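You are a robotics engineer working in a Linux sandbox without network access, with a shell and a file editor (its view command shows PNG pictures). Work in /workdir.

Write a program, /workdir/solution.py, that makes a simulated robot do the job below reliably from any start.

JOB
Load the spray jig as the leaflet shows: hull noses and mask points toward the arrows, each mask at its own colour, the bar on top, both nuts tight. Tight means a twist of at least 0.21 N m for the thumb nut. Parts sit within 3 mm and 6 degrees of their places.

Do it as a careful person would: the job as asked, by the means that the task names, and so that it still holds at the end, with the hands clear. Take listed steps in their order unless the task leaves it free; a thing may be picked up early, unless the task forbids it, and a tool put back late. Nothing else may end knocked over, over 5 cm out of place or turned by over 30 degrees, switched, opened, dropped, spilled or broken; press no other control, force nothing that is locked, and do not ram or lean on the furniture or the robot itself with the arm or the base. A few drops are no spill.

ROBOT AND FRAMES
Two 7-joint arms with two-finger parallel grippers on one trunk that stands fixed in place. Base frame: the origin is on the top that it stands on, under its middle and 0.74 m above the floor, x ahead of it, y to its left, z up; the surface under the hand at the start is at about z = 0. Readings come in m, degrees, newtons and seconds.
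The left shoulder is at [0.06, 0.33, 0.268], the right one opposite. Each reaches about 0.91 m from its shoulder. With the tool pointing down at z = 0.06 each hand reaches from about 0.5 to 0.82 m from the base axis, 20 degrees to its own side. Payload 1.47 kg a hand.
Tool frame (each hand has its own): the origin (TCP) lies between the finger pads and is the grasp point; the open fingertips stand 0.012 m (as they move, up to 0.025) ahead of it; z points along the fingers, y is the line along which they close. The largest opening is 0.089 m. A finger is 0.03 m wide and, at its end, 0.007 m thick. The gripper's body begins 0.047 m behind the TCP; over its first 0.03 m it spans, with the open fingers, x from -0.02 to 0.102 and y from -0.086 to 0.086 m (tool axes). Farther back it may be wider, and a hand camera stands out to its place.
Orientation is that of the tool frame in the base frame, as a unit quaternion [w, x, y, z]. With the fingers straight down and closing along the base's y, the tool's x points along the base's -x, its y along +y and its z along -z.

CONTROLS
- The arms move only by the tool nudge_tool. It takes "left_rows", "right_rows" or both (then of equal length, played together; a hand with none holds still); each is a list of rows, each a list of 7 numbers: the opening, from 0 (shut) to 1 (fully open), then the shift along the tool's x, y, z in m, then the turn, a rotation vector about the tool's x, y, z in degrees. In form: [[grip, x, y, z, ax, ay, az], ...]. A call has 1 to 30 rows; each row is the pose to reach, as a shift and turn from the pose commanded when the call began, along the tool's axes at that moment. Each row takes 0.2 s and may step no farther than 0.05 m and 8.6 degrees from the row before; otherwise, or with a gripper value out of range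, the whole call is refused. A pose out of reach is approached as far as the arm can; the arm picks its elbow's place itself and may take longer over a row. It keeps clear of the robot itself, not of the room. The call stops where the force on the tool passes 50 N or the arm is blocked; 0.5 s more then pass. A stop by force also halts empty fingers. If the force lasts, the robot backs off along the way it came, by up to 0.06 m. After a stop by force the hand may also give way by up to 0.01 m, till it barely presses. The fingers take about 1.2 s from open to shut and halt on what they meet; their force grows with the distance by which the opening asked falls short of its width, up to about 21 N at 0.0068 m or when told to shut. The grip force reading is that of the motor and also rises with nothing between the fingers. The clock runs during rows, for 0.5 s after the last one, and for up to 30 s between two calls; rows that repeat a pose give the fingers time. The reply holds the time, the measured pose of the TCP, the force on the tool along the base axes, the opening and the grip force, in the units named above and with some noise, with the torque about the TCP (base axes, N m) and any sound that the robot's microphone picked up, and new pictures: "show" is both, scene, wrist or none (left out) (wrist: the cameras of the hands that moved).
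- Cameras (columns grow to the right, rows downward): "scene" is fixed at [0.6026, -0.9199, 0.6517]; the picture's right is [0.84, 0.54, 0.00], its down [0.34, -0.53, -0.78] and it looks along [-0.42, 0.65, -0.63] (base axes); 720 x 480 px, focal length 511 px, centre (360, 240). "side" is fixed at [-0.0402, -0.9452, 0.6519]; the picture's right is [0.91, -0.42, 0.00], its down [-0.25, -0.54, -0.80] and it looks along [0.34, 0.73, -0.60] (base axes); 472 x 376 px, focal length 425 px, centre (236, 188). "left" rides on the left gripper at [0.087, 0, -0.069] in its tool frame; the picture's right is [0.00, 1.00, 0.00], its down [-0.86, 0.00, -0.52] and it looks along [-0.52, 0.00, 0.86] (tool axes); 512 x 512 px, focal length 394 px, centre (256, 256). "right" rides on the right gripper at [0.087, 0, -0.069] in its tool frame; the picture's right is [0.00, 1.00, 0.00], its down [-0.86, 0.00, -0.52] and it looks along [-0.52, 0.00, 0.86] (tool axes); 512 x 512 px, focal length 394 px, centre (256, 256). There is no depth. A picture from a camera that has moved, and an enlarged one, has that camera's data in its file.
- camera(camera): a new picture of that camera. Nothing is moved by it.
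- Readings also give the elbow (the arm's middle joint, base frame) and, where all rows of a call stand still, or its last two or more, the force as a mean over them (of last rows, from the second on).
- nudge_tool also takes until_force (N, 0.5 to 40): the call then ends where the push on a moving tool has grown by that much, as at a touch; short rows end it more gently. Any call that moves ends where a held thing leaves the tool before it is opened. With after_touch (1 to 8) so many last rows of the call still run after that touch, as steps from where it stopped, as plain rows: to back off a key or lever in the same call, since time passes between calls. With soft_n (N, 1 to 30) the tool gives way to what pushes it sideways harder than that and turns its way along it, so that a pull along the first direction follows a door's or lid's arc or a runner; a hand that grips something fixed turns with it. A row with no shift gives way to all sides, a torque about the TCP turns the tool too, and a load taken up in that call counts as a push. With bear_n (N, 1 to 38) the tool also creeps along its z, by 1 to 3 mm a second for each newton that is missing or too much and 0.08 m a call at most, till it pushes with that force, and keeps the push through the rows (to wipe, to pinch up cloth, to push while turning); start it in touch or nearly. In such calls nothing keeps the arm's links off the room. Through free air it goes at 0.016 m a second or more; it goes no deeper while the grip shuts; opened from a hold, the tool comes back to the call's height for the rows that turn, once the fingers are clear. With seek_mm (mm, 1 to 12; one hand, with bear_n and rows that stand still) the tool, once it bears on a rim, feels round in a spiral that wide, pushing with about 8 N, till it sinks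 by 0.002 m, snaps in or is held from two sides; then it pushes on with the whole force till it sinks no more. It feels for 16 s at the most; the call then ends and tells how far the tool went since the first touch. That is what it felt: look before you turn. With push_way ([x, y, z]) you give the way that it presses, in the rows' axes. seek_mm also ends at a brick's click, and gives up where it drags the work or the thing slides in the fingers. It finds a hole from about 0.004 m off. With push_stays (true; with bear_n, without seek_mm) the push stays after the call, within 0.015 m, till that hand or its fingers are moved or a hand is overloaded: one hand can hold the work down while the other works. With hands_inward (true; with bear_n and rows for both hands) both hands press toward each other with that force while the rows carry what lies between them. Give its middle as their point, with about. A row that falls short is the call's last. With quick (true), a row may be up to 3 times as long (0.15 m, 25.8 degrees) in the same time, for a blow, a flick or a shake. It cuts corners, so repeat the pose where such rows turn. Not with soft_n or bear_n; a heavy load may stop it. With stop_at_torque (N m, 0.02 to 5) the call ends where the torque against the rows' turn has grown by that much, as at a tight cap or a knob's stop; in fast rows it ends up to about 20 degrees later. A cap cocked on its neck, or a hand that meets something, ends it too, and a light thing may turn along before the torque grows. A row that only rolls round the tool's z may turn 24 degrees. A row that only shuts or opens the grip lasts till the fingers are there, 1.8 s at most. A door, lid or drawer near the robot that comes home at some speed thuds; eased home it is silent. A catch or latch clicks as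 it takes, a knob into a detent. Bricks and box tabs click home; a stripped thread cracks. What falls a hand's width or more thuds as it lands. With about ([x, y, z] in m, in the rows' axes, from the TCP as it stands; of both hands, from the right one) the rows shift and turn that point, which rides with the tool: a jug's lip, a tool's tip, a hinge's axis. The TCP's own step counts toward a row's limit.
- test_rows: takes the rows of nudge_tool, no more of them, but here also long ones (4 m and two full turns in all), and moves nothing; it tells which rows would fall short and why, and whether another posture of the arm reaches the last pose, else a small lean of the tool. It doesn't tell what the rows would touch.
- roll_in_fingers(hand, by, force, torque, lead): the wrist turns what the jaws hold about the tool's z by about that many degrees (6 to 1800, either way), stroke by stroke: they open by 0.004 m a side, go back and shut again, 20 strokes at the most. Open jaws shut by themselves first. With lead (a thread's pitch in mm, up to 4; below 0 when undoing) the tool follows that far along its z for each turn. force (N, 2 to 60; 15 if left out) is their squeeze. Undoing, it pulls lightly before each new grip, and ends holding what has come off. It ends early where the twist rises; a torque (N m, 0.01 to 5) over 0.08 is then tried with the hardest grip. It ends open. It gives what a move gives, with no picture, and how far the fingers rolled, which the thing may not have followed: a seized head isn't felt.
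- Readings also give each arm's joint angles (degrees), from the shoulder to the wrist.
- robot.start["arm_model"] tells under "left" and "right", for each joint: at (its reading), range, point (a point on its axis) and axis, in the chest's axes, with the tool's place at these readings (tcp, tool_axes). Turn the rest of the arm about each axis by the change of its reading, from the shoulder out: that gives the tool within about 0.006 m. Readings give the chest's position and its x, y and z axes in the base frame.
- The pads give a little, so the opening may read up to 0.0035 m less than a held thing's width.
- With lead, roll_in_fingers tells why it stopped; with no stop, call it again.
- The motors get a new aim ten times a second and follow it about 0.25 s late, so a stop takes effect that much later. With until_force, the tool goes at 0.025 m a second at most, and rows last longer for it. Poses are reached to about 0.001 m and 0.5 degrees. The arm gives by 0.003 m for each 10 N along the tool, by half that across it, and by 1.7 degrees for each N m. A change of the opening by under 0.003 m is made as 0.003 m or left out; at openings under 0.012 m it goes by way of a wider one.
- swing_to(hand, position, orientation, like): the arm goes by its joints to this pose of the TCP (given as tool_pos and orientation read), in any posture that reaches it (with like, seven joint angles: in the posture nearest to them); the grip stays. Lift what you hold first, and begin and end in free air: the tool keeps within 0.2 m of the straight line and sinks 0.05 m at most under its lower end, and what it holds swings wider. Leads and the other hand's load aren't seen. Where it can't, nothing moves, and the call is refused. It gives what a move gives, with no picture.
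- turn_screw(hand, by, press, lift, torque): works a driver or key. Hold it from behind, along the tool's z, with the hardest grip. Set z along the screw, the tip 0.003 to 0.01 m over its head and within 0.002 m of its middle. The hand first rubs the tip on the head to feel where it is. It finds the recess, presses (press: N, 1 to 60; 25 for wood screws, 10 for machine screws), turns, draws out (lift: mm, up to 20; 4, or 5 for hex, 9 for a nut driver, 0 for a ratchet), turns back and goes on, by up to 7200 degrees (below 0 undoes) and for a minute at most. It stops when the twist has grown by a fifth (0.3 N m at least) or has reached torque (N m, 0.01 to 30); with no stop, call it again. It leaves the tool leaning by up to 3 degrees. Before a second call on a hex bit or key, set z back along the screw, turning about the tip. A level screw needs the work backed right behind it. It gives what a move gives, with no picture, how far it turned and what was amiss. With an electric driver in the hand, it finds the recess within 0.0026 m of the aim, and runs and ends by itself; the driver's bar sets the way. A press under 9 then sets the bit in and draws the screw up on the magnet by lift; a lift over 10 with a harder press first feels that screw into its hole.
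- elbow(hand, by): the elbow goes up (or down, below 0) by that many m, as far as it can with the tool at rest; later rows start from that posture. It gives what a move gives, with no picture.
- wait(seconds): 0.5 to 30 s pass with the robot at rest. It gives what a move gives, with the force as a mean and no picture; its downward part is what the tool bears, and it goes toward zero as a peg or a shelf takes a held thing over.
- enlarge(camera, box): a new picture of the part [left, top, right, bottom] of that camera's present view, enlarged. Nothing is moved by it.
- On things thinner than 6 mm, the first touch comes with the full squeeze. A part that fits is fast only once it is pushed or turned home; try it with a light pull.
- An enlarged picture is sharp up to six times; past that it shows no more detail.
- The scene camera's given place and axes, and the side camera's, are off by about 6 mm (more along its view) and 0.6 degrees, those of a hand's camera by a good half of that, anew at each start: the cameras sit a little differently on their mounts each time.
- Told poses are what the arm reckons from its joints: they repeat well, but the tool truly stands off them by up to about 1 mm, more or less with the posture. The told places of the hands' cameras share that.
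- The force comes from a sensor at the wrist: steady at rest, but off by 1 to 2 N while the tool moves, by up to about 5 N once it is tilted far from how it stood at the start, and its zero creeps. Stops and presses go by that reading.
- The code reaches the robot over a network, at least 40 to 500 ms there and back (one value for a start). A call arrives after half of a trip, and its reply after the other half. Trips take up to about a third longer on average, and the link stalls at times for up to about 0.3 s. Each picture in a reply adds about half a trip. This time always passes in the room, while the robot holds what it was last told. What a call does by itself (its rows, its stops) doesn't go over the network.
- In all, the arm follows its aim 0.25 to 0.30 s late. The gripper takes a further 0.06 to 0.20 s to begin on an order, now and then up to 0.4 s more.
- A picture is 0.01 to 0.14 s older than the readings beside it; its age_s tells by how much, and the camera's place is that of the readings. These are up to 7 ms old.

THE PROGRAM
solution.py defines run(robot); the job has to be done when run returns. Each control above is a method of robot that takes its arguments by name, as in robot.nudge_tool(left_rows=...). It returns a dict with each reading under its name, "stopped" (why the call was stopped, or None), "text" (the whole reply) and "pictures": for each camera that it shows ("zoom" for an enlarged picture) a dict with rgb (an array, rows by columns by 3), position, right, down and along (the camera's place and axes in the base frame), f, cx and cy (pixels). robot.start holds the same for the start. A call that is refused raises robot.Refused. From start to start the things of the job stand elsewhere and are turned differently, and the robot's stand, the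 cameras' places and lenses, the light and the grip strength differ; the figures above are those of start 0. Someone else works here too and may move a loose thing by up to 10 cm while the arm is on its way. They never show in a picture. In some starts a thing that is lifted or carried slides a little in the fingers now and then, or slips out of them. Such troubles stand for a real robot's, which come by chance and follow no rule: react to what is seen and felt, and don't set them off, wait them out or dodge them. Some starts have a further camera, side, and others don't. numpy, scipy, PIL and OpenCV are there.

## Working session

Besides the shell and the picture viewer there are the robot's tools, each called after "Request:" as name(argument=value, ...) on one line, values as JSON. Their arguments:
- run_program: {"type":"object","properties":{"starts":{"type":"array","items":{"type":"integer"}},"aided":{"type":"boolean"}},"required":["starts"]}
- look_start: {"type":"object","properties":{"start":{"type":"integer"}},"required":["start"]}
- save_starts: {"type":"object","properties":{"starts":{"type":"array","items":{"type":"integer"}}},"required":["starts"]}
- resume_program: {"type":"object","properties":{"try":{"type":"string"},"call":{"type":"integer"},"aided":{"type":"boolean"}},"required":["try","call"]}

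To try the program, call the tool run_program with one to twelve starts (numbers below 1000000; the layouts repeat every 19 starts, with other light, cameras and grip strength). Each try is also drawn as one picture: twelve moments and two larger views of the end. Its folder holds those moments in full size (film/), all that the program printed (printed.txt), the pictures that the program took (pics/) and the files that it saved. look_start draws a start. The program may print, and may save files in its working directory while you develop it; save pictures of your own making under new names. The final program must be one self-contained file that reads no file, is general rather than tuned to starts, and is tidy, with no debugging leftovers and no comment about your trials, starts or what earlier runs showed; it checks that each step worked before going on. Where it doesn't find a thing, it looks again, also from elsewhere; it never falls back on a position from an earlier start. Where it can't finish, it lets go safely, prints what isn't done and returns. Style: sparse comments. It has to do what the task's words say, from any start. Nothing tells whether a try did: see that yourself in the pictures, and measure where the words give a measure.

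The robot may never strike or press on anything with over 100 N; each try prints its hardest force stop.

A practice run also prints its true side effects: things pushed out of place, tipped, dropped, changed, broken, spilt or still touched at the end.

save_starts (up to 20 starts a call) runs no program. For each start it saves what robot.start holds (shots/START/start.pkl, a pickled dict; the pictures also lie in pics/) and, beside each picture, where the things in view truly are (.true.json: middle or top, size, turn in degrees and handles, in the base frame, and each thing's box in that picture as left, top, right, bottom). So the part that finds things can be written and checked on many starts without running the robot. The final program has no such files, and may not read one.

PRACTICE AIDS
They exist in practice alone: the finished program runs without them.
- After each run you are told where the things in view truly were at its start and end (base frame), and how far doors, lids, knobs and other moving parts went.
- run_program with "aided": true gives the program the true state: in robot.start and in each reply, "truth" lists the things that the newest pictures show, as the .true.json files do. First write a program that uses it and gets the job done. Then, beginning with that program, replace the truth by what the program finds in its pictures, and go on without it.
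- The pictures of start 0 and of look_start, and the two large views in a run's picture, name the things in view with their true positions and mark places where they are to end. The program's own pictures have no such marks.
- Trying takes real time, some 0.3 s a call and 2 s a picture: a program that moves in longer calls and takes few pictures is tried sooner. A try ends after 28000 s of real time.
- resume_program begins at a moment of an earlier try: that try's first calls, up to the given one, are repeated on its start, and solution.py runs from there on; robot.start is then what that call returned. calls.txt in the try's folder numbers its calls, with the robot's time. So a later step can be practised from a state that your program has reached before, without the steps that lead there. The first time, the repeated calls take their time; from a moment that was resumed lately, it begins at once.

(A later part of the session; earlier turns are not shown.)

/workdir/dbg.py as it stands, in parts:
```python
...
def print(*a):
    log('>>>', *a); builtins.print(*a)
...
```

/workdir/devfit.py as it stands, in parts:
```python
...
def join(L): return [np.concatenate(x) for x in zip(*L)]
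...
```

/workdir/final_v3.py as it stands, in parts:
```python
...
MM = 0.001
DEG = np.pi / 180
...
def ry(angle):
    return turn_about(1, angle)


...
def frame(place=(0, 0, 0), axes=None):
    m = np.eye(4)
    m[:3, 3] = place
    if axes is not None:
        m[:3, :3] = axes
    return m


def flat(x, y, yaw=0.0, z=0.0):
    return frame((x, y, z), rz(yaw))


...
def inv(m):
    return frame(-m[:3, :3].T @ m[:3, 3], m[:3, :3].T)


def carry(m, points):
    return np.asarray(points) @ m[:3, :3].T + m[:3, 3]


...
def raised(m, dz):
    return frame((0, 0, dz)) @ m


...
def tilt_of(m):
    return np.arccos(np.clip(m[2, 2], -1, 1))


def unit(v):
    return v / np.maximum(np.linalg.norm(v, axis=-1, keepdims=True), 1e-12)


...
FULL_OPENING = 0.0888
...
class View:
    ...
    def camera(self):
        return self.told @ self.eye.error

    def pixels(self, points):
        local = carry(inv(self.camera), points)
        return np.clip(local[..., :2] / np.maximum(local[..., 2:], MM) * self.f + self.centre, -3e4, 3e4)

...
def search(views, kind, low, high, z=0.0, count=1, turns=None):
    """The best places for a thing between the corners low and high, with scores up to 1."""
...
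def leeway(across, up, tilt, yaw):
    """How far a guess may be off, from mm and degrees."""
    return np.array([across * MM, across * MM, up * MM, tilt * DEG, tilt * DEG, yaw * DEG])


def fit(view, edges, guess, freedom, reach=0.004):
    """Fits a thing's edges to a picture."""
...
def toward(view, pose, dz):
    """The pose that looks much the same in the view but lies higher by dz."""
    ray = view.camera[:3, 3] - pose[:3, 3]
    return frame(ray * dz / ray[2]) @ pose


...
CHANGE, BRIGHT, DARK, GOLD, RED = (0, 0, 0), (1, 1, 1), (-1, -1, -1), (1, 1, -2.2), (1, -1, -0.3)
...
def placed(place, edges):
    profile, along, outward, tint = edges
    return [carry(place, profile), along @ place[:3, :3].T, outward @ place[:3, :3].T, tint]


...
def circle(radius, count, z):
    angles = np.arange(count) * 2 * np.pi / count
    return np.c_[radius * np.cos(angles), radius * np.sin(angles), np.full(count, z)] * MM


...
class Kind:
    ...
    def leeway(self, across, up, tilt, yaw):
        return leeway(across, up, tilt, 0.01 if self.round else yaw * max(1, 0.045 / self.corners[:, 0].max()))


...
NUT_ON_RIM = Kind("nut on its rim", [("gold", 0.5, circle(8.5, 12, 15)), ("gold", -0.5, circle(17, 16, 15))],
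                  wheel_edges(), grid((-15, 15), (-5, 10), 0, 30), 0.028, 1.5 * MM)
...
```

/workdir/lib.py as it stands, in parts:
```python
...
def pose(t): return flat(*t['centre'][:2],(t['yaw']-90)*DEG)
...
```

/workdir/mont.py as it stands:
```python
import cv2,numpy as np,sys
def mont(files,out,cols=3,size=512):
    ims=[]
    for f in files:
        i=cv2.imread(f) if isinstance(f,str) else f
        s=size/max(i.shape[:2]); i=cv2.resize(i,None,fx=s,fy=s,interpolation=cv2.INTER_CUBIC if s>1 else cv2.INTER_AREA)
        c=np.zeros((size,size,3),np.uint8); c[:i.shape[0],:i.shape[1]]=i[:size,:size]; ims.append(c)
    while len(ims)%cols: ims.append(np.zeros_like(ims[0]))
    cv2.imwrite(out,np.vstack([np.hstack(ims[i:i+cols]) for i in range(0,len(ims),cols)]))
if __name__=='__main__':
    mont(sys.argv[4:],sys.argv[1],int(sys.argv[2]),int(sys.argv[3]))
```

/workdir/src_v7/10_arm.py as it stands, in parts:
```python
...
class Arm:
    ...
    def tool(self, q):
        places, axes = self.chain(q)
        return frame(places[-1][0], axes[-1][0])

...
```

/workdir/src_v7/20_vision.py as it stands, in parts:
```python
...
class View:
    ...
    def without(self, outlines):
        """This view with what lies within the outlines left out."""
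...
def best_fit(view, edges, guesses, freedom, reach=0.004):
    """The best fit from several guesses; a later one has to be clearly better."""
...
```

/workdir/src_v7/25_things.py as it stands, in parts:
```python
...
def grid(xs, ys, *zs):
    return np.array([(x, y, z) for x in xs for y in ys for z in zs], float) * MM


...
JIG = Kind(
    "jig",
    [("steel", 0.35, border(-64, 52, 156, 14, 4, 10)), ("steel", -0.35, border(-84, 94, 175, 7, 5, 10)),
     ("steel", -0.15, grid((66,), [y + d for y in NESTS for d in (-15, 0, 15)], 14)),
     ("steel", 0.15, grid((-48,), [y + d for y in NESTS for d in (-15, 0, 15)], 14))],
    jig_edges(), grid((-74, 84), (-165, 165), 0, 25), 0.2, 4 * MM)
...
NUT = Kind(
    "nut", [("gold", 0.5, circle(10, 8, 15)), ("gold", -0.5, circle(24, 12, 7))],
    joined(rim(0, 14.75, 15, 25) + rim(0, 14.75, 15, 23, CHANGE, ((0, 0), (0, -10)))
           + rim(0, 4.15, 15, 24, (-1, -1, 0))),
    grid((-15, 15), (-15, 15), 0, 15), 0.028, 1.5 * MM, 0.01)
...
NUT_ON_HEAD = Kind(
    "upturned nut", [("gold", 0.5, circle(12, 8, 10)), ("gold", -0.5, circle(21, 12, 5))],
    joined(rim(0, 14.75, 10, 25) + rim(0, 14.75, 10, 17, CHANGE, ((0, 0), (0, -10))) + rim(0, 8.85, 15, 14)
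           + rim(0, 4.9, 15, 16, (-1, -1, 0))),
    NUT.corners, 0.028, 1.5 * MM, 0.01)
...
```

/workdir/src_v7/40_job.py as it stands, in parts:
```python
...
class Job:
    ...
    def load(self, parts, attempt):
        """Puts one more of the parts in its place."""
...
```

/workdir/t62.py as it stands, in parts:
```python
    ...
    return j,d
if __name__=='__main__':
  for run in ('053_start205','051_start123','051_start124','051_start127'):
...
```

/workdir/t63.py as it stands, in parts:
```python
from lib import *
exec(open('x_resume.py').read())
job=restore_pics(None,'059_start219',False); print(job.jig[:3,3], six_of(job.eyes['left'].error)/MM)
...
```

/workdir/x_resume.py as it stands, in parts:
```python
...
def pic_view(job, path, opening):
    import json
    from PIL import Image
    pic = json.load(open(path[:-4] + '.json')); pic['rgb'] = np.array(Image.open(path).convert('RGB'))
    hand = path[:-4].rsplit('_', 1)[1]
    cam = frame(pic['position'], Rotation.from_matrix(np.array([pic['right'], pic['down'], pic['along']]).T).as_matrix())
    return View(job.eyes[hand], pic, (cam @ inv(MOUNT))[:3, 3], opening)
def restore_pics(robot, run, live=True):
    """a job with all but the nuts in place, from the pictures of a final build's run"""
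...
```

View /workdir/v/m232.png

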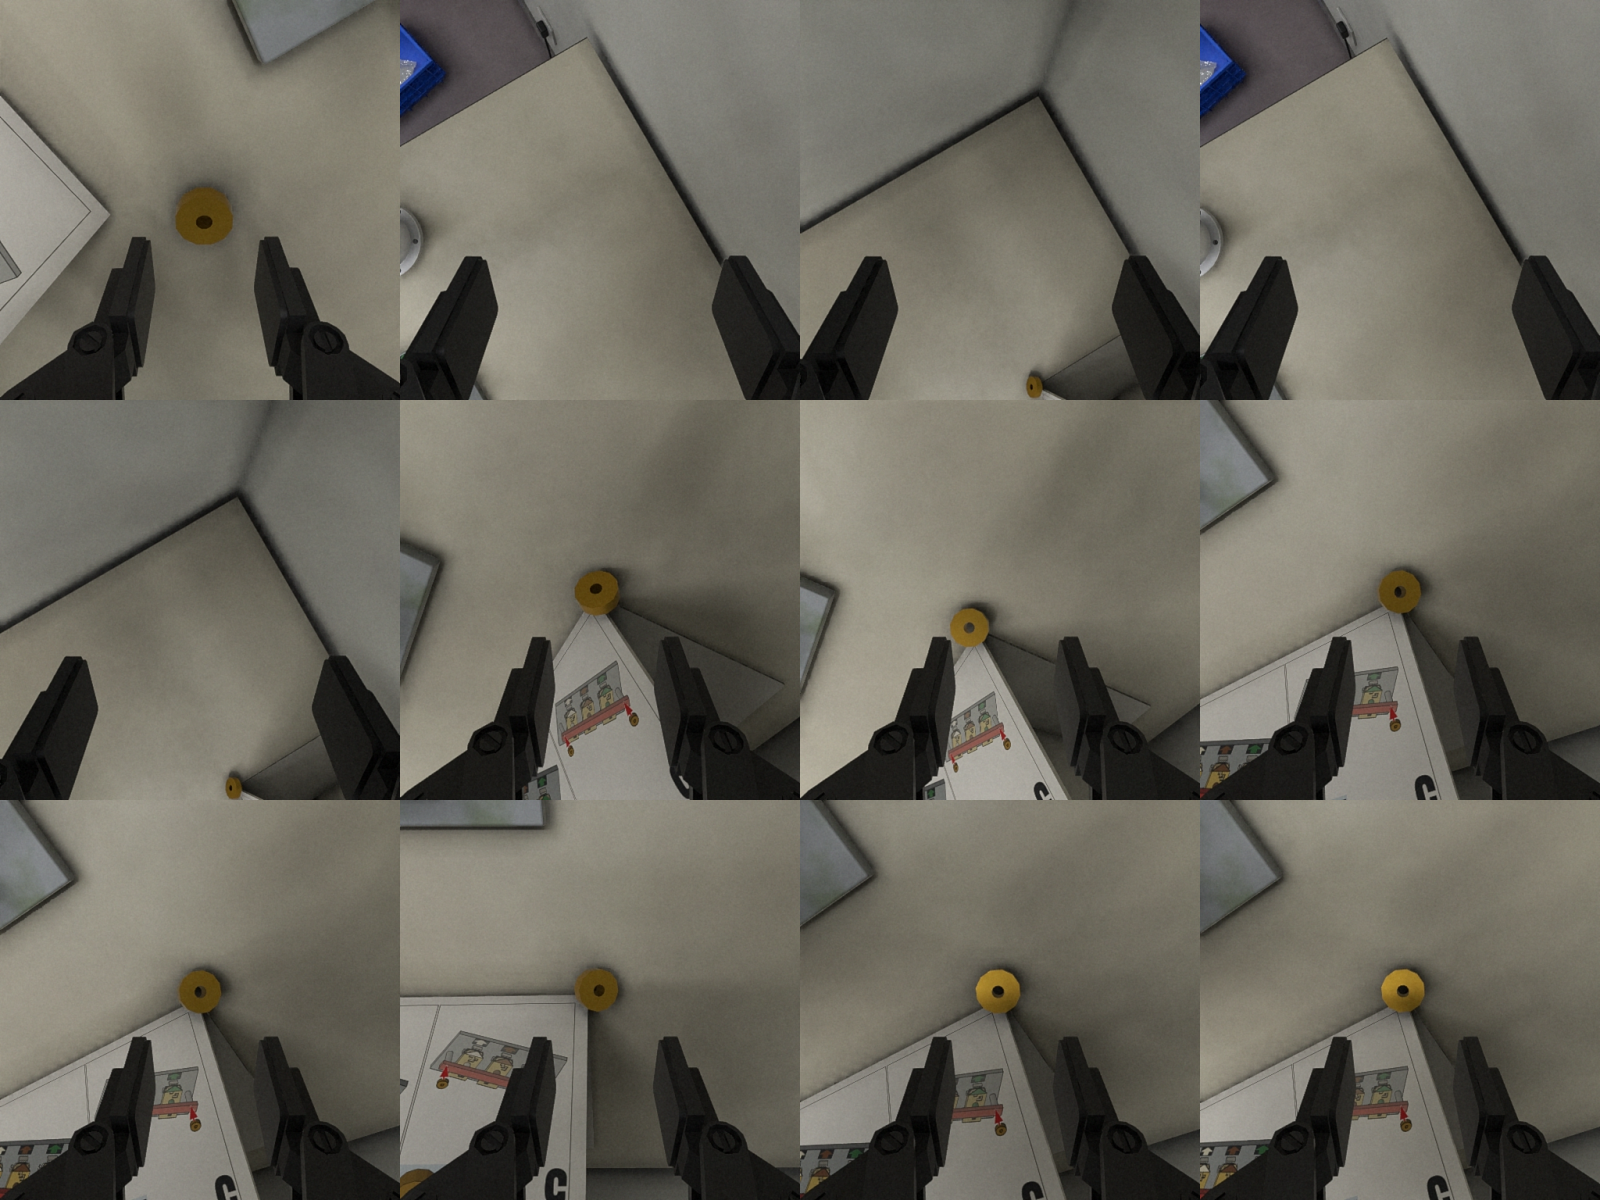

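```bash
cd /workdir && for d in runs/0[4-6]*_start[12][0-9][0-9]; do if grep -q "fasten: .*\(left the tool\|slipped\|shifted\)" $d/printed.txt 2>/dev/null; then echo "== $d: $(grep -c . $d/printed.txt) lines; $(tail -1 $d/printed.txt | cut -c1-60)"; grep "^fasten" $d/printed.txt | cut -c9-70 | uniq -c | head -8; fi; done; ls -d runs/0[4-6]*_start[12][0-9][0-9] | wc -l; cat x_lean.py; cat build.sh; cat ed.py
```

```text
== runs/049_start113: 12 lines; The jig is loaded and both nuts are tight.
      1 stopped in row 5 (left hand): the held thing left the tool; th
      1 the upturned nut lies otherwise than planned for
      1 the nut had to be turned over
== runs/049_start117: 23 lines; Not done: nut not in place
      1 the nut has slipped out
     19 the nut isn't in sight
== runs/052_start205: 23 lines; Not done: nut not in place
      1 stopped in row 6 (right hand): the held thing left the tool; t
      1 the upturned nut lies otherwise than planned for
      1 stopped in row 6 (right hand): the held thing left the tool; t
      1 the upturned nut lies otherwise than planned for
      1 stopped in row 4 (left hand): the held thing left the tool; th
      1 the upturned nut lies otherwise than planned for
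      1 stopped (right hand): the held thing left the tool; the comman
     13 the nut isn't in sight
== runs/052_start211: 3 lines; The jig is loaded and both nuts are tight.
      1 stopped (right hand): the held thing left the tool; the comman
== runs/053_start205: 4 lines; The jig is loaded and both nuts are tight.
      1 stopped in row 5 (right hand): the held thing left the tool; t
      1 the upturned nut lies otherwise than planned for
      1 the nut had to be turned over
== runs/059_start219: 31 lines; Not done: nut not in place
      1 stopped in row 5 (right hand): the held thing left the tool; t
      1 the upturned nut lies otherwise than planned for
      1 stopped (left hand): the held thing left the tool; the command
     23 the nut isn't where it was
== runs/069_start232: 24 lines; Not done: nut not in place
      1 stopped in row 6 (left hand): the held thing left the tool; th
      1 the nut on its rim lies otherwise than planned for
      3 there is no room for a hand at the nut on its rim
      1 the nut on its rim lies otherwise than planned for
      5 there is no room for a hand at the nut on its rim
      1 the nut had to be slid clear
      3 the nut lies otherwise than planned for
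      1 the fingers didn't meet the nut
85
def stage_lean(job, d, boss_toward):
    """experiment: stand the nut of 219 along the plate's edge, d from it, and tip it toward the plate"""
    rig, nut, hand = job.rig, job.nuts[0], 'left'
    job.withdraw(); rig.jaws(hand, .03)
    rig.reach(hand, [fingers_down(.216, .044, .13, 0)])
    nut.pose, nut.lie = flat(.216, .046, 179 * DEG), nut.lies[2]; job.see_loose(job.look(hand), nut)
    P = flat(*nut.pose[:2, 3], yaw_of(nut.pose)); g = flat(0, .0025) @ grip_at(0, 17 + 25, 180)
    rig.glide(hand, raised(P @ g, .03)); rig.settle(hand, P @ g); log('width', rig.jaws(hand, 0))
    rig.glide(hand, raised(P @ g, .03))
    edge_x = job.jig[0, 3] - .084
    Q = flat(edge_x - d - .005, .06, (-90 if boss_toward else 90) * DEG)
    rig.glide(hand, frame((-.02, 0, .03)) @ P @ g, frame((-.02, 0, .03)) @ Q @ g, raised(Q @ g, .03)); rig.feel(hand, raised(Q @ g, -.002), 3); rig.jaws(hand, .024)
    rig.glide(hand, raised(rig.tool(hand), .03)); rig.jaws(hand, 0)
    S = frame((-.017, 0, .005)) @ Q @ g
    rig.glide(hand, raised(S, .03), S); rig.feel(hand, frame((.011 + (.002 if boss_toward else -.002) + .003, 0, 0)) @ S, 5, .002)
    rig.glide(hand, raised(rig.tool(hand), .08)); nut.pose = None; nut.lie = nut.lies[0]
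    job.look(hand); log('STAGED', [(t['centre'], t['yaw'], t['tilt']) for t in DBG['truth'] or [] if 'nut' in t['name']])
#!/bin/bash
cd /workdir
if [ "$1" = "final" ]; then cat src/*.py > solution.py; else cat src/*.py dbg.py $1 > solution.py; fi
python3 -m py_compile solution.py && wc -l solution.py
def sub(path,a,b,n=1):
    s=open(path).read(); assert s.count(a)==n,(path,a,s.count(a)); open(path,'w').write(s.replace(a,b))
A,V,T,O,R,J=('src/10_arm.py','src/20_vision.py','src/25_things.py','src/28_room.py','src/30_rig.py','src/40_job.py')
```

```bash
cd /workdir && cat src/20_vision.py; cat dbg.py | head -60
```

```text
# ---------------------------------------------------------------- pictures

MOUNT = frame((0.0866, 0, -0.0692), ry(-31.1 * DEG) @ rz(90 * DEG))
ANY = (-9, 9)

# Ranges of log red/green, log blue/green and log brightness, each relative to the table top.
COLOURS = {
    "sand": ((0.01, 0.145), (-0.30, -0.075), (-1.1, 9)),
    "gold": ((-0.02, 0.38), (-9, -0.28), ANY),
    "red": ((0.42, 9), ANY, ANY),
    "green": ((-9, -0.15), ANY, ANY),
    "brown": ((0.14, 0.42), (-0.42, 0.05), ANY),
    "white": ((-0.1, 0.06), (-0.12, 0.2), (-0.55, 9)),
    "steel": ((-0.16, -0.027), (-0.03, 0.3), (-0.7, 9)),
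    "paper": ((-0.06, 0.03), (0.028, 0.16), (-0.55, 9)),
    "dark": (ANY, ANY, (-9, -0.8)),
}


def blurred(image, sigma):
    return cv2.GaussianBlur(image, (0, 0), sigma)


def sample(image, pixels):
    at = (pixels.reshape(len(pixels), -1, 2) - 0.5).astype(np.float32)
    return cv2.remap(image, at[..., 0], at[..., 1], cv2.INTER_LINEAR).reshape(pixels.shape[:-1] + image.shape[2:])


class Eye:
    """A hand's camera: how far it truly sits off its told place, and its colour cast."""

    def __init__(self):
        self.error = np.eye(4)
        self.cast = None


class View:
    """One picture; shown marks the pixels that nothing is known to cover."""

    def __init__(self, eye, picture, tcp, opening):
        axes = Rotation.from_matrix(np.array([picture["right"], picture["down"], picture["along"]]).T).as_matrix()
        self.eye, self.tool = eye, frame(tcp, axes @ MOUNT[:3, :3].T)
        self.told = self.tool @ MOUNT
        self.rgb = picture["rgb"].astype(np.float32)
        self.f, self.centre = picture["f"], np.array([picture["cx"], picture["cy"]])
        log = np.log(self.rgb + 6)
        self.tones = np.dstack([log[..., 0] - log[..., 1], log[..., 2] - log[..., 1], log.mean(2)])
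        self.tones[..., 2] -= np.percentile(self.tones[..., 2], 72)
        self.shown = np.pad(np.ones(np.subtract(log.shape[:2], 6), np.float32), 3)
        self.hide_fingers(opening)
        if eye.cast is None:
            self.learn_cast()

    @property
    def camera(self):
        return self.told @ self.eye.error

    def pixels(self, points):
        local = carry(inv(self.camera), points)
        return np.clip(local[..., :2] / np.maximum(local[..., 2:], MM) * self.f + self.centre, -3e4, 3e4)

    def scale(self, point):
        """Pixels to the metre at a point."""
        return self.f / max(0.05, carry(inv(self.camera), point)[2])

    def without(self, outlines):
        """This view with what lies within the outlines left out."""
        view = copy(self)
        view.shown = self.shown.copy()
        for points in outlines:
            corners = cv2.convexHull(self.pixels(points).astype(np.int32))
            cv2.fillConvexPoly(view.shown, corners, 0)
            cv2.polylines(view.shown, [corners], True, 0, 6)
        return view

    def hide_fingers(self, opening):
        near = np.zeros(self.shown.shape, np.uint8)
        for *at, radius in hand_balls(opening)[FINGERS]:
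            at = carry(self.tool, at)
            cv2.circle(near, self.pixels(at).astype(int).tolist(), int((radius + 0.009) * self.scale(at)), 1, -1)
        red, blue, light = blurred(self.tones, 1.5).transpose(2, 0, 1)
        dark = near & (light < -0.75) & (np.abs(red) < 0.17) & (blue > -0.27)
        dark = cv2.morphologyEx(dark, cv2.MORPH_OPEN, np.ones((5, 5), np.uint8))
        _, labels = cv2.connectedComponents(dark)
        fingers = np.isin(labels, np.r_[labels[-1], labels[:, 0], labels[:, -1]]) & (dark > 0)
        self.shown[cv2.dilate(fingers.astype(np.uint8), np.ones((9, 9), np.uint8)) > 0] = 0

    def learn_cast(self):
        """Takes the camera's colour cast from the table top below it."""
        y = self.camera[1, 3]
        pixels = self.pixels(floor_grid(np.linspace(0.15, 0.5, 40), np.linspace(y - 0.14, y + 0.14, 40), 0.0))
        tones = sample(blurred(self.tones, 1.5), pixels)[sample(self.shown, pixels) > 0.9][::3, :2]
        alike = np.linalg.norm(tones[:, None] - tones, axis=2) < 0.025
        self.eye.cast = np.median(tones[alike[alike.sum(1).argmax()]], axis=0)

    def likeness(self, colour, sigma):
        """For each pixel, from -1 where it is not of that colour to 1 where it is."""
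        if colour == "rough":
            grain = np.abs(blurred(self.tones[..., 2], 0.5) - blurred(self.tones[..., 2], 2.5))
            return np.clip(blurred(grain, sigma) / 0.05, 0, 1)
        tones = blurred(self.tones, sigma) - np.r_[self.eye.cast, 0]
        low, high = np.array(COLOURS[colour]).T
        inside = np.minimum(tones - low, high - tones) / (0.02, 0.025, 0.15)
        return np.clip(inside.min(2), -1, 1).astype(np.float32)


def floor_grid(xs, ys, z):
    return np.stack([*np.meshgrid(xs, ys, indexing="ij"), np.full((len(xs), len(ys)), z)], -1)


def mosaic(views, images, points):
    """Values at points, mostly from the view that looks straightest at them, and how well they are seen."""
    total, weights, seen = 0, 1e-20, 0
    for view, image in zip(views, images):
        pixels = view.pixels(points)
        shown = sample(view.shown, pixels)
        weight = shown * (1 + (((pixels - view.centre) / view.f) ** 2).sum(-1)) ** -16
        total, weights, seen = total + weight * sample(image, pixels), weights + weight, np.maximum(seen, shown)
    return (total / weights).astype(np.float32), seen


def table_edge(views, axis, run, band):
    """The first dark seam across the table along run, or the end of what is in sight."""
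    points = floor_grid(run, band, 0.0) if axis == 0 else floor_grid(band, run, 0.0).swapaxes(0, 1)
    light, seen = mosaic(views, [view.tones[..., 2] for view in views], points)
    depth = np.minimum(light[:-12], light[12:]) - light[6:-6]
    seen = (seen[:-12] > 0.9) & (seen[12:] > 0.9)
    end = run[0]
    for at, dips, usable in zip(run[6:], depth, seen):
        if usable.sum() > 6:
            end = at
            if np.mean(dips[usable] > 0.12) > 0.5:
                break
    return end


def search(views, kind, low, high, z=0.0, count=1, turns=None):
    """The best places for a thing between the corners low and high, with scores up to 1."""
    cell = kind.cell
    radius = max(np.hypot(*points[:, :2].T).max() for _, _, points in kind.spots)
    pad = int(radius / cell) + 2
    xs, ys = (np.arange(a - pad * cell, b + pad * cell, cell) for a, b in zip(low, high))
    middle = np.r_[xs.mean(), ys.mean(), z]
    images, maps, probes = {}, {}, []
    for colour, weight, points in kind.spots:
        if colour not in images:
            images[colour] = [v.likeness(colour, max(0.8, 0.5 * cell * v.scale(middle))) for v in views]
        for x, y, height in points:
            if (colour, height) not in maps:
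                maps[colour, height] = np.multiply(*mosaic(views, images[colour], floor_grid(xs, ys, z + height)))
            probes.append((maps[colour, height], complex(x, y) / cell, weight / len(points)))
    first, last = turns or (0, kind.period)
    best = np.full((len(xs) - 2 * pad, len(ys) - 2 * pad), -1, np.float32)
    yaws = np.zeros_like(best)
    for yaw in np.arange(first, last, 1.5 * cell / radius):
        score = np.zeros_like(best)
        for image, at, weight in probes:
            at *= np.exp(1j * yaw)
            i, j = pad + round(at.real), pad + round(at.imag)
            cv2.scaleAdd(image[i:i + score.shape[0], j:j + score.shape[1]], weight, score, score)
        yaws[score > best] = yaw
        best = np.maximum(best, score)
    found = []
    for _ in range(count):
        i, j = np.unravel_index(blurred(best, 0.7).argmax(), best.shape)
        found.append((float(best[i, j]), flat(xs[i + pad], ys[j + pad], yaws[i, j], z)))
        cv2.circle(best, (int(j), int(i)), int(kind.spacing / cell), -1, -1)
    return found


@dataclass
class Fit:
    """A measured pose, the share of its edges that were seen there, and its covariance in its own axes."""
    pose: np.ndarray
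    support: float
    spread: np.ndarray


def edges_seen(view, edges, pose, reach):
    """Looks across each edge for the step in colour; gives the edge's points, normals and pixels."""
    profile, along, outward, tint = edges
    world, each = carry(pose, profile), np.arange(len(profile))
    pixels = view.pixels(world)
    tangent, away = (view.pixels(world[:, 0] + 1e-4 * v @ pose[:3, :3].T) - pixels[:, 0] for v in (along, outward))
    tangent = unit(tangent)
    normal = tangent[:, ::-1] * (1, -1)
    normal *= np.sign((away * normal).sum(1, keepdims=True))
    outermost = (pixels * normal[:, None]).sum(2).argmax(1)
    points, pixels = profile[each, outermost], pixels[each, outermost]
    steps = np.arange(-reach - 1.5, reach + 1.6, 0.5)
    lines = pixels[:, None] + steps[:, None] * normal[:, None]
    colours = np.mean([sample(view.rgb, lines + k * tangent[:, None]) for k in (-1.5, 0, 1.5)], axis=0)
    change, steps = colours[:, :-4] - colours[:, 4:], steps[2:-2]
    sharpness = np.where(tint.any(1, keepdims=True), (change * unit(tint)[:, None]).sum(2),
                         np.linalg.norm(change, axis=2))
    peak = (sharpness * np.exp(-0.5 * (steps / reach) ** 2))[:, 1:-1].argmax(1) + 1
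    a, b, c = (sharpness[each, peak + k] for k in (-1, 0, 1))
    offset = steps[peak] + 0.5 * np.clip(0.5 * (a - c) / np.minimum(a - 2 * b + c, -1e-6), -1, 1)
    found = pixels + offset[:, None] * normal
    shown = np.minimum(sample(view.shown, pixels), sample(view.shown, found)) > 0.9
    clear = shown & (b > 6)
    return points[clear], normal[clear], found[clear], shown.sum()


def leeway(across, up, tilt, yaw):
    """How far a guess may be off, from mm and degrees."""
    return np.array([across * MM, across * MM, up * MM, tilt * DEG, tilt * DEG, yaw * DEG])


def fit(view, edges, guess, freedom, reach=0.004):
    """Fits a thing's edges to a picture."""
    pose, prior, scale = guess, np.diag(freedom ** -2), view.scale(guess[:3, 3])
    support, information = 0.0, prior
    for width in np.geomspace(max(3.0, reach * scale), 2.0, 6):
        points, normal, found, shown = edges_seen(view, edges, pose, width)
        if len(points) < 12:
            return Fit(guess, 0.0, np.linalg.inv(prior))
        for _ in range(5):
            placed = inv(view.camera) @ pose
            local = carry(placed, points)
            ray, zoom = local[:, :2] / local[:, 2:], view.f / local[:, 2]
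            miss = ((ray * view.f + view.centre - found) * normal).sum(1)
            slope = np.c_[normal, -(normal * ray).sum(1)] * zoom[:, None] @ placed[:3, :3]
            slope = np.c_[slope, np.cross(points, slope)]
            noise = np.hypot(0.4, 0.15 * MM * zoom)
            weight = 1 / (1 + (miss / np.maximum(noise, width / 4)) ** 2) ** 2 / (2 * noise) ** 2
            information = slope.T @ (slope * weight[:, None]) + prior
            pull = slope.T @ (miss * weight) + prior @ six_of(inv(guess) @ pose)
            pose = pose @ small(-np.linalg.solve(information, pull))
        support = np.sum(np.abs(miss) < 1.5 * noise + 0.3) / shown
    return Fit(pose, support, np.linalg.inv(information))


def toward(view, pose, dz):
    """The pose that looks much the same in the view but lies higher by dz."""
    ray = view.camera[:3, 3] - pose[:3, 3]
    return frame(ray * dz / ray[2]) @ pose


def best_fit(view, edges, guesses, freedom, reach=0.004):
    """The best fit from several guesses; a later one has to be clearly better."""
    best = Fit(None, -1.0, None)
    for guess in guesses:
        seen = fit(view, edges, guess, freedom, reach)
        if seen.support > best.support + 0.04:
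            best = seen
        if best.support > 0.88:
            break
    return best


def calibrate(views, kind, places):
    """Finds the camera's true mount from views of one thing from several sides; gives the thing's pose."""
    eye, x = views[0].eye, np.r_[np.zeros(6), places[0][:2, 3], yaw_of(places[0])]
    for reach, needed in ((0.008, 1), (0.006, 2), (0.003, 3)):
        fits = [best_fit(view, kind.edges, [toward(view, place, dz) for dz in (0, 0.008, -0.008)],
                         leeway(4, 4, 1, 2), reach) for view, place in zip(views, places)]
        seen = [(view.told, inv(view.camera) @ f.pose,
                 np.linalg.cholesky(np.linalg.inv(f.spread + np.diag(leeway(0.4, 0.4, 0.15, 0.15) ** 2))).T)
                for view, f in zip(views, fits) if f.support > 0.6]
        if len(seen) < needed:
            raise Trouble(f"the {kind.name} wasn't seen well enough")

        def misses(x):
            return np.concatenate([weight @ six_of(inv(told @ small(x[:6]) @ local) @ flat(*x[6:]))
                                   for told, local, weight in seen] + [x[:6] / leeway(4, 4, 0.4, 0.4)])

        x = least_squares(misses, x, loss="soft_l1", f_scale=2, x_scale=MM).x
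        eye.error, places = small(x[:6]), [flat(*x[6:])] * len(views)
    return places[0]


# ---------------------------------------------------------------- DEBUG
import pickle, time, functools
np.set_printoptions(precision=1, suppress=True, linewidth=200)
import builtins
def log(*a):
    with open('log.txt', 'a') as f: builtins.print(*a, file=f)
def print(*a):
    log('>>>', *a); builtins.print(*a)
DBG = dict(n=0, truth=None, k=0, job=None)
def _note(r):
    return ' | '.join(l for l in r['text'].split('\n') if not any(l.startswith(p) for p in('t:','left_','right_','chest','head','left joints','right joints')))
_call = Rig.call
def call(self, name, **a):
    DBG['n'] += 1
    try:
        r = _call(self, name, **a)
    except Trouble as t:
        log('   #%d REFUSED %s' % (DBG['n'], t)); raise
    if r.get('truth'): DBG['truth'] = r['truth']
    n = _note(r).replace('the force on the tool changed by as much as was asked; the commanded pose now lies on the row\'s line, as far along as the tool got', 'touch')
    if n.strip(' |') and not n.startswith('pictures'): log('   #%d t=%.0f %s: %s' % (DBG['n'], self.state['t'], name, n[:260]))
    return r
Rig.call = call
def truth_of(part):
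    best = None
    for t in DBG['truth'] or []:
        key = {'hull': 'casting', 'bar': 'clamp bar', 'nut': 'thumb nut', 'upturned nut': 'thumb nut', 'upturned hull': 'casting', 'hull on its side': 'casting', 'bar on its edge': 'clamp bar', 'jig': 'spray jig'}.get(part[0], part[0].replace(' ', ' spray '))
        if t['name'].endswith(key) and 'centre' in t:
            P = flat(*t['centre'][:2], (t['yaw'] - 90) * DEG, t['foot_top_z'][0])
            P = P @ {'jig': flat(-.005, 0), 'hull': flat(.004, 0), 'bar': flat(0, 0, np.pi / 2)}.get(part[0], np.eye(4))
            d = np.linalg.norm((P - part[1])[:3, 3])
            if best is None or d < best[0]: best = (d, P)
    if best is None: return ''
    e = six_of(inv(best[1]) @ part[1])
    return 'err %s %s' % (e[:3] / MM, e[3:] / DEG)
_look = Job.look
def look(self, hand):
    v = _look(self, hand); DBG['k'] += 1
    st = {k: x for k, x in self.rig.state.items() if k != 'pictures'}
    pickle.dump(dict(pic=self.rig.state['pictures'][hand], state=st, hand=hand, error=v.eye.error, cast=v.eye.cast, jig=self.jig, n=DBG['n'],
                     parts=[(p.kind.name, p.pose, p.grip, p.seat) for p in self.parts]), open('v%03d.pkl' % DBG['k'], 'wb'))
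    return v
Job.look = look
_fit = fit
def fit(view, edges, guess, *a, **k):
    f = _fit(view, edges, guess, *a, **k)
    DBG.setdefault('sup', []).append(f.support)
    return f
def watched(name, what):
    fn = getattr(Job, name)
    @functools.wraps(fn)
    def w(self, *a, **k):
        DBG['sup'] = []; nm, before = what(self, *a)
        try:
            return fn(self, *a, **k)
        finally:
            nm, after = what(self, *a)
            mv = '' if before is None or after is None else 'moved %s %s' % (six_of(inv(before) @ after)[:3] / MM, six_of(inv(before) @ after)[3:] / DEG)
```

```bash
cd /workdir && export OMP_NUM_THREADS=1 OPENBLAS_NUM_THREADS=1 && cat > t70.py <<'EOF'
import sys, time, pickle, glob
exec(open('final_v3.py').read()); exec(open('x_resume.py').read())
np.set_printoptions(precision=1, suppress=True, linewidth=200)
HEAD = frame((0, 0, 0.01))
def nut_edges(sight, creases=True):
    up, side = np.array([0, 0, 1.0]), unit(np.cross(sight + 1e-3, (0, 0, 1)))
    rows = [(radius * u + z * up, np.cross(up, u), u + face * up, radius > 5)
            for radius, z, face, count in ((14.75, 15, 1, 40), (14.75, 5, -1, 40), (8.85, 0, -1, 24), (4.15, 15, 1, 16), (4.9, 0, -1, 16))
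            for u in circle(1000, count, 0)]
    rows += [((14.75 if z > 5 else 8.85) * u + z * up, up, u, True) for z in (1.5, 3.5, 7, 9, 11, 13) for u in (side, -side)]
    points, along, outward, outer = map(np.array, zip(*rows))
    x, y, z = ((points + 0.3 * outward)[:, None] + np.arange(-35, 35)[:, None] * sight).T
    blocked = (np.abs(z - 7.5) < 7.5) & (np.hypot(x, y) < np.where(z > 5, 14.75, 8.85))
    tint = np.where(outer[:, None], np.outer(~blocked.any(0), GOLD), (-1, -1, 0))
    shown = ~blocked[35:].any(0) & (np.abs(along @ sight) < 0.9) & (outer | (abs(sight[2]) > 0.25))
    if not creases: shown &= tint.any(1)
    return [column[shown] for column in (np.repeat(points[:, None] * MM, 3, 1), along, outward, tint)]

def rest_height(tilt):
    return max(r * np.sin(tilt) + (10 - z) * np.cos(tilt) for r, z in ((14.75, 15), (14.75, 5), (8.85, 0))) * MM

def askew(view, middle, ground, creases=True):
    def refit(guess, reach):
        edges = placed(inv(HEAD), nut_edges(unit(carry(inv(guess), view.camera[:3, 3])), creases))
        return fit(view, edges, guess, leeway(3, 3, 15, .01), reach)
    fits = []
    for tilt in np.arange(0, 181, 22.5) * DEG:
        hub = toward(view, middle, ground + rest_height(tilt) - middle[2, 3])
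        for yaw in np.arange(0, 2 * np.pi, 0.5 / max(np.sin(tilt), 0.05)):
            fits.append(refit(flat(*hub[:2, 3], yaw, hub[2, 3]) @ frame(axes=ry(tilt)), 0.004))
    fits = [refit(f.pose, .002) for f in sorted(fits, key=lambda f: -f.support)[:8]]
    return sorted(fits, key=lambda f: -f.support)

def draw(view, pose, creases=True):
    e = placed(inv(HEAD), nut_edges(unit(carry(inv(pose), view.camera[:3, 3])), creases))
    px = view.pixels(carry(pose, e[0][:, 0])); c = view.pixels(pose[:3, 3]).astype(int)
    im = np.pad(view.rgb.astype(np.uint8), ((60, 60), (60, 60), (0, 0)))[c[1]:c[1] + 120, c[0]:c[0] + 120]
    im = cv2.resize(im, None, fx=2.5, fy=2.5, interpolation=cv2.INTER_CUBIC)[..., ::-1].copy()
    for p in (px - c + 60) * 2.5: cv2.circle(im, (int(p[0]), int(p[1])), 1, (255, 0, 0), -1)
    return im
if __name__ == '__main__':
    from mont import mont
    job = restore_pics(None, '069_start232', live=False); ims = []
    for n in (430, 454, 478, 487, 492, 493, 494, 502, 526, 529, 530, 408):
        v = pic_view(job, 'runs/069_start232/pics/%d_left.png' % n, .044 if n > 460 or n == 408 else FULL_OPENING)
        near = np.array([.49, .37]); t = time.time()
        s, place = search([v], NUT_ON_RIM, near - .1, near + .1, 0, 1)[0]
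        for cr in (True, False):
            F = askew(v, raised(place, .015), 0, cr)
            print(n, 'spot %.2f' % s, cr, ' | '.join('%.2f %s tilt %.0f az %.0f' % (f.support, f.pose[:3, 3] / MM, tilt_of(f.pose) / DEG, np.arctan2(f.pose[1, 2], f.pose[0, 2]) / DEG) for f in F[:3]), '%.1fs' % (time.time() - t))
            if cr: ims.append(draw(v, F[0].pose))
    mont(ims, 'v/t70.png', 4, 300)
EOF
python3 t70.py
```

```text
430 spot 0.81 True 0.86 [492.  383.3  16.2] tilt 66 az 134 | 0.86 [491.6 382.1  14.1] tilt 65 az 134 | 0.80 [491.9 383.   15.6] tilt 65 az 134 1.3s
430 spot 0.81 False 0.89 [491.8 383.3  16.2] tilt 67 az 135 | 0.89 [491.8 383.4  16.2] tilt 68 az 135 | 0.86 [491.6 382.6  14.8] tilt 66 az 135 2.4s
454 spot 0.87 True 0.88 [491.4 381.7  13.8] tilt 66 az 133 | 0.86 [491.8 382.6  15.4] tilt 66 az 133 | 0.84 [491.8 382.7  15.7] tilt 66 az 133 1.4s
454 spot 0.87 False 0.92 [491.6 382.8  15.6] tilt 68 az 134 | 0.92 [491.5 382.7  15.4] tilt 68 az 134 | 0.90 [491.6 382.8  15.6] tilt 68 az 134 2.5s
478 spot 0.72 True 0.99 [493.  381.4  13.2] tilt 64 az 134 | 0.99 [492.9 381.4  13.4] tilt 64 az 133 | 0.99 [493.  381.3  13.2] tilt 64 az 133 1.5s
478 spot 0.72 False 1.00 [493.  381.3  13. ] tilt 64 az 134 | 0.99 [492.9 381.4  13.2] tilt 64 az 133 | 0.99 [493.  381.3  13.1] tilt 64 az 133 2.4s
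487 spot 0.69 True 0.99 [492.8 370.9  10.6] tilt 32 az 111 | 0.97 [492.8 371.1  10.9] tilt 33 az 111 | 0.97 [492.9 371.   10.7] tilt 33 az 111 1.2s
487 spot 0.69 False 0.99 [492.8 371.2  11.1] tilt 32 az 112 | 0.94 [492.9 370.8  10.5] tilt 32 az 112 | 0.94 [493.2 370.1   9.4] tilt 31 az 112 2.2s
492 spot 0.78 True 0.96 [494.8 373.3  11.8] tilt 34 az 149 | 0.96 [494.7 373.4  10.6] tilt 25 az 150 | 0.96 [494.7 373.3  10.6] tilt 26 az 143 1.0s
492 spot 0.78 False 0.94 [494.9 373.4  10.3] tilt 25 az 150 | 0.94 [494.9 373.1  10.2] tilt 25 az 144 | 0.91 [494.3 373.7  11.6] tilt 26 az 148 1.9s
493 spot 0.81 True 0.98 [494.7 373.4  10.8] tilt 25 az 148 | 0.95 [494.4 373.6  11.3] tilt 25 az 148 | 0.95 [494.5 373.5  11.1] tilt 25 az 147 1.4s
493 spot 0.81 False 0.95 [494.8 373.4  10.6] tilt 25 az 148 | 0.94 [494.4 373.6  11.4] tilt 25 az 148 | 0.93 [494.2 373.8  11.9] tilt 26 az 148 2.8s
494 spot 0.80 True 0.99 [494.7 373.4  10.7] tilt 25 az 149 | 0.95 [494.9 373.3  11.7] tilt 33 az 150 | 0.95 [494.5 373.5  11.2] tilt 25 az 148 1.5s
494 spot 0.80 False 0.97 [494.7 373.3  10.6] tilt 25 az 148 | 0.96 [494.3 373.7  11.7] tilt 26 az 149 | 0.94 [494.9 373.1  10.3] tilt 25 az 144 2.8s
502 spot 0.86 True 0.95 [493.9 372.9  12.1] tilt 31 az 126 | 0.94 [494.2 372.9  11.7] tilt 32 az 128 | 0.94 [494.1 372.9  11.7] tilt 31 az 127 1.4s
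502 spot 0.86 False 0.94 [493.8 372.9  12.1] tilt 30 az 125 | 0.93 [494.3 372.9  11.6] tilt 32 az 127 | 0.93 [494.  372.9  11.9] tilt 30 az 125 2.7s
526 spot 0.79 True 0.96 [491.7 369.8  11.8] tilt 31 az 158 | 0.96 [491.1 369.4  12. ] tilt 29 az 140 | 0.95 [491.6 369.9  11.9] tilt 31 az 159 1.5s
526 spot 0.79 False 0.98 [491.  369.5  12.1] tilt 27 az 140 | 0.94 [490.9 369.5  12.4] tilt 29 az 141 | 0.94 [491.6 369.9  12. ] tilt 30 az 158 2.9s
529 spot 0.84 True 0.97 [491.4 370.1  11.6] tilt 28 az 161 | 0.96 [491.  369.6  11.8] tilt 27 az 143 | 0.96 [491.  369.6  11.9] tilt 28 az 143 1.4s
529 spot 0.84 False 0.95 [491.1 369.6  11.6] tilt 27 az 142 | 0.94 [490.8 369.7  12.3] tilt 27 az 144 | 0.94 [491.7 369.9  10.7] tilt 25 az 162 2.7s
530 spot 0.84 True 0.96 [491.5 370.1  11.7] tilt 29 az 161 | 0.96 [491.4 370.1  11.8] tilt 29 az 160 | 0.96 [491.  369.6  11.7] tilt 27 az 142 1.4s
530 spot 0.84 False 0.97 [491.3 369.4  11. ] tilt 27 az 141 | 0.95 [491.  369.6  11.8] tilt 27 az 142 | 0.94 [492.1 369.4   9.4] tilt 22 az 155 2.7s
408 spot 0.78 True 0.95 [448.4 397.6   8.8] tilt 0 az 166 | 0.94 [448.5 397.7   8.6] tilt 1 az -142 | 0.94 [448.5 397.8   8.5] tilt 1 az -136 1.4s
408 spot 0.78 False 1.00 [448.4 397.7   8.7] tilt 0 az 137 | 0.98 [448.5 397.9   8.3] tilt 0 az -110 | 0.97 [448.5 397.8   8.5] tilt 0 az 169 2.4s
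```

View /workdir/v/t70.png

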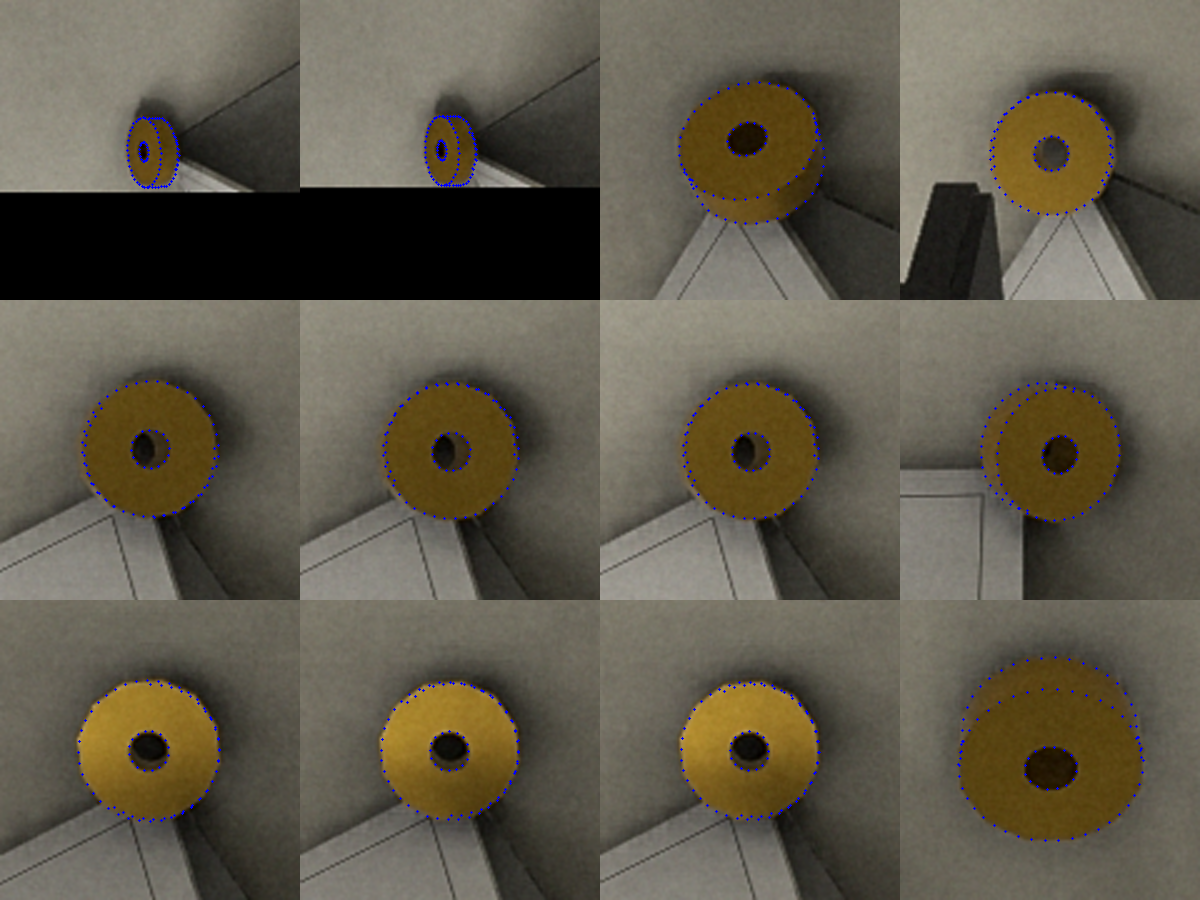

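```bash
cd /workdir && export OMP_NUM_THREADS=1 OPENBLAS_NUM_THREADS=1 && cat > t71.py <<'EOF'
src = open('t70.py').read().split("if __name__")[0]; exec(src)
import json
from mont import mont
ims = []
for run, tail in (('059_start219', 75), ('052_start205', 95), ('053_start205', 22)):
    job = restore_pics(None, run, live=False); last = None
    for f in sorted(glob.glob('runs/%s/pics/*.png' % run))[-tail:]:
        if not f.endswith(('left.png', 'right.png')): continue
        if json.load(open(f[:-4] + '.json'))['position'][2] > .26: continue
        v = pic_view(job, f, .044)
        near = carry(v.tool, (0, 0, v.tool[2, 3]))[:2]
        w = v.without([carry(job.jig, JIG.corners), carry(job.jig, grid((-15, 15), (-165, 165), 60, 85))])
        s, place = search([w], NUT_ON_RIM, near - .06, near + .06, 0, 1)[0]
        if s < .55: continue
        if last is not None and np.linalg.norm(last - v.camera[:3, 3]) < .003: continue
        last = v.camera[:3, 3]
        F = askew(v, raised(place, .015), 0)
        sp = [search([w], k, near - .06, near + .06, 0, 1)[0] for k in (NUT, NUT_ON_HEAD)]
        fl = [best_fit(v, k.edges, [p @ flat(x * MM, y * MM) for x, y, _ in ((0, 0, 0), *circle(2.5, 6, 0) / MM)], k.leeway(3, .5, .3, 4)).support for k, (_, p) in zip((NUT, NUT_ON_HEAD), sp)]
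        print(run[-3:], f[-13:], 'spot %.2f %.2f %.2f flat %.2f %.2f' % (s, sp[0][0], sp[1][0], *fl), ' | '.join('%.2f %s tilt %.0f az %.0f' % (f.support, f.pose[:3, 3] / MM, tilt_of(f.pose) / DEG, np.arctan2(f.pose[1, 2], f.pose[0, 2]) / DEG) for f in F[:2]))
        ims.append(draw(v, F[0].pose))
mont(ims, 'v/t71.png', 6, 220)
EOF
python3 t71.py
```

```text
219 /588_left.png spot 0.87 0.59 0.44 flat 0.42 0.42 0.90 [214.1  45.6  15.7] tilt 90 az 89 | 0.89 [214.8  45.5  15.7] tilt 90 az 89
219 604_right.png spot 0.89 0.50 0.46 flat 0.28 0.50 0.95 [216.1  45.8  11.1] tilt 91 az 89 | 0.95 [216.1  45.8  11. ] tilt 91 az 89
219 /622_left.png spot 0.92 0.50 0.50 flat 0.32 0.40 0.97 [213.8  44.9  12.5] tilt 91 az 89 | 0.97 [213.8  44.9  12.6] tilt 91 az 89
219 637_right.png spot 0.86 0.48 0.43 flat 0.42 0.46 0.89 [217.1  46.7  15.7] tilt 90 az 88 | 0.89 [217.1  46.7  15.7] tilt 90 az 88
219 /654_left.png spot 0.92 0.50 0.50 flat 0.35 0.42 0.95 [214.4  45.5  12.8] tilt 91 az 89 | 0.94 [214.3  45.5  12.8] tilt 91 az 89
219 669_right.png spot 0.84 0.50 0.44 flat 0.39 0.43 0.90 [216.3  46.7  15.3] tilt 90 az 88 | 0.89 [217.2  46.7  15.4] tilt 90 az 88
219 /686_left.png spot 0.87 0.60 0.44 flat 0.36 0.42 0.90 [214.1  45.4  15.7] tilt 90 az 89 | 0.89 [214.1  45.4  15.5] tilt 90 az 89
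219 701_right.png spot 0.91 0.50 0.50 flat 0.24 0.35 1.00 [216.6  46.5  11.9] tilt 91 az 89 | 1.00 [216.4  46.5  11.6] tilt 91 az 89
219 /717_left.png spot 0.87 0.59 0.44 flat 0.38 0.43 0.92 [214.8  45.8  16. ] tilt 90 az 89 | 0.89 [214.8  45.8  15.9] tilt 90 az 89
219 734_right.png spot 0.84 0.48 0.44 flat 0.31 0.44 0.89 [216.4  46.1  15. ] tilt 90 az 88 | 0.89 [216.4  46.1  15. ] tilt 90 az 88
219 750_right.png spot 0.91 0.42 0.49 flat 0.29 0.40 0.95 [216.   45.9  11.3] tilt 91 az 89 | 0.95 [216.3  45.9  11.9] tilt 91 az 89
219 /767_left.png spot 0.94 0.50 0.50 flat 0.29 0.39 0.97 [214.9  46.2  14.4] tilt 88 az 88 | 0.97 [214.2  45.6  12.7] tilt 91 az 89
219 782_right.png spot 0.90 0.49 0.50 flat 0.35 0.33 0.99 [216.4  46.3  12. ] tilt 91 az 89 | 0.97 [216.5  46.3  12.1] tilt 91 az 89
219 /798_left.png spot 0.91 0.50 0.44 flat 0.38 0.46 0.89 [213.9  45.9  15.6] tilt 90 az 89 | 0.89 [214.6  45.9  15.6] tilt 90 az 89
219 814_right.png spot 0.85 0.45 0.44 flat 0.40 0.43 0.90 [215.8  46.1  15. ] tilt 90 az 89 | 0.89 [215.8  46.1  14.9] tilt 90 az 89
205 /306_left.png spot 0.80 1.00 1.00 flat 0.99 0.35 0.98 [364.1 381.8   9.3] tilt 0 az -84 | 0.95 [364.  381.9   9.2] tilt 1 az -94
205 376_right.png spot 0.98 1.00 1.00 flat 0.97 0.47 0.91 [410.9 -73.6   8.6] tilt 1 az 107 | 0.91 [410.8 -73.6   8.5] tilt 1 az 41
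205 378_right.png spot 0.81 1.00 1.00 flat 1.00 0.35 0.98 [410.6 -73.5   8.8] tilt 0 az 149 | 0.98 [410.6 -73.5   8.8] tilt 0 az 168
205 400_right.png spot 1.00 1.00 1.00 flat 0.44 0.93 0.90 [ 436.6 -103.5    3.2] tilt 179 az -134 | 0.72 [ 436.6 -103.6    2.9] tilt 1 az 46
205 /406_left.png spot 0.99 1.00 1.00 flat 0.51 0.96 0.92 [ 437.8 -105.2    4.3] tilt 179 az -174 | 0.70 [ 440.2 -105.2   10.8] tilt 26 az -0
205 /408_left.png spot 0.93 1.00 1.00 flat 0.44 0.96 0.90 [ 437.6 -105.1    4. ] tilt 179 az 170 | 0.89 [ 437.9 -105.2    4.5] tilt 179 az -137
205 442_right.png spot 0.89 1.00 1.00 flat 0.96 0.50 0.92 [398.9 -28.9   8.3] tilt 0 az -30 | 0.90 [398.8 -28.8   7.9] tilt 1 az -45
205 444_right.png spot 0.78 1.00 1.00 flat 1.00 0.35 0.99 [398.8 -28.8   8.5] tilt 0 az 40 | 0.98 [398.9 -29.    8.9] tilt 0 az 96
```

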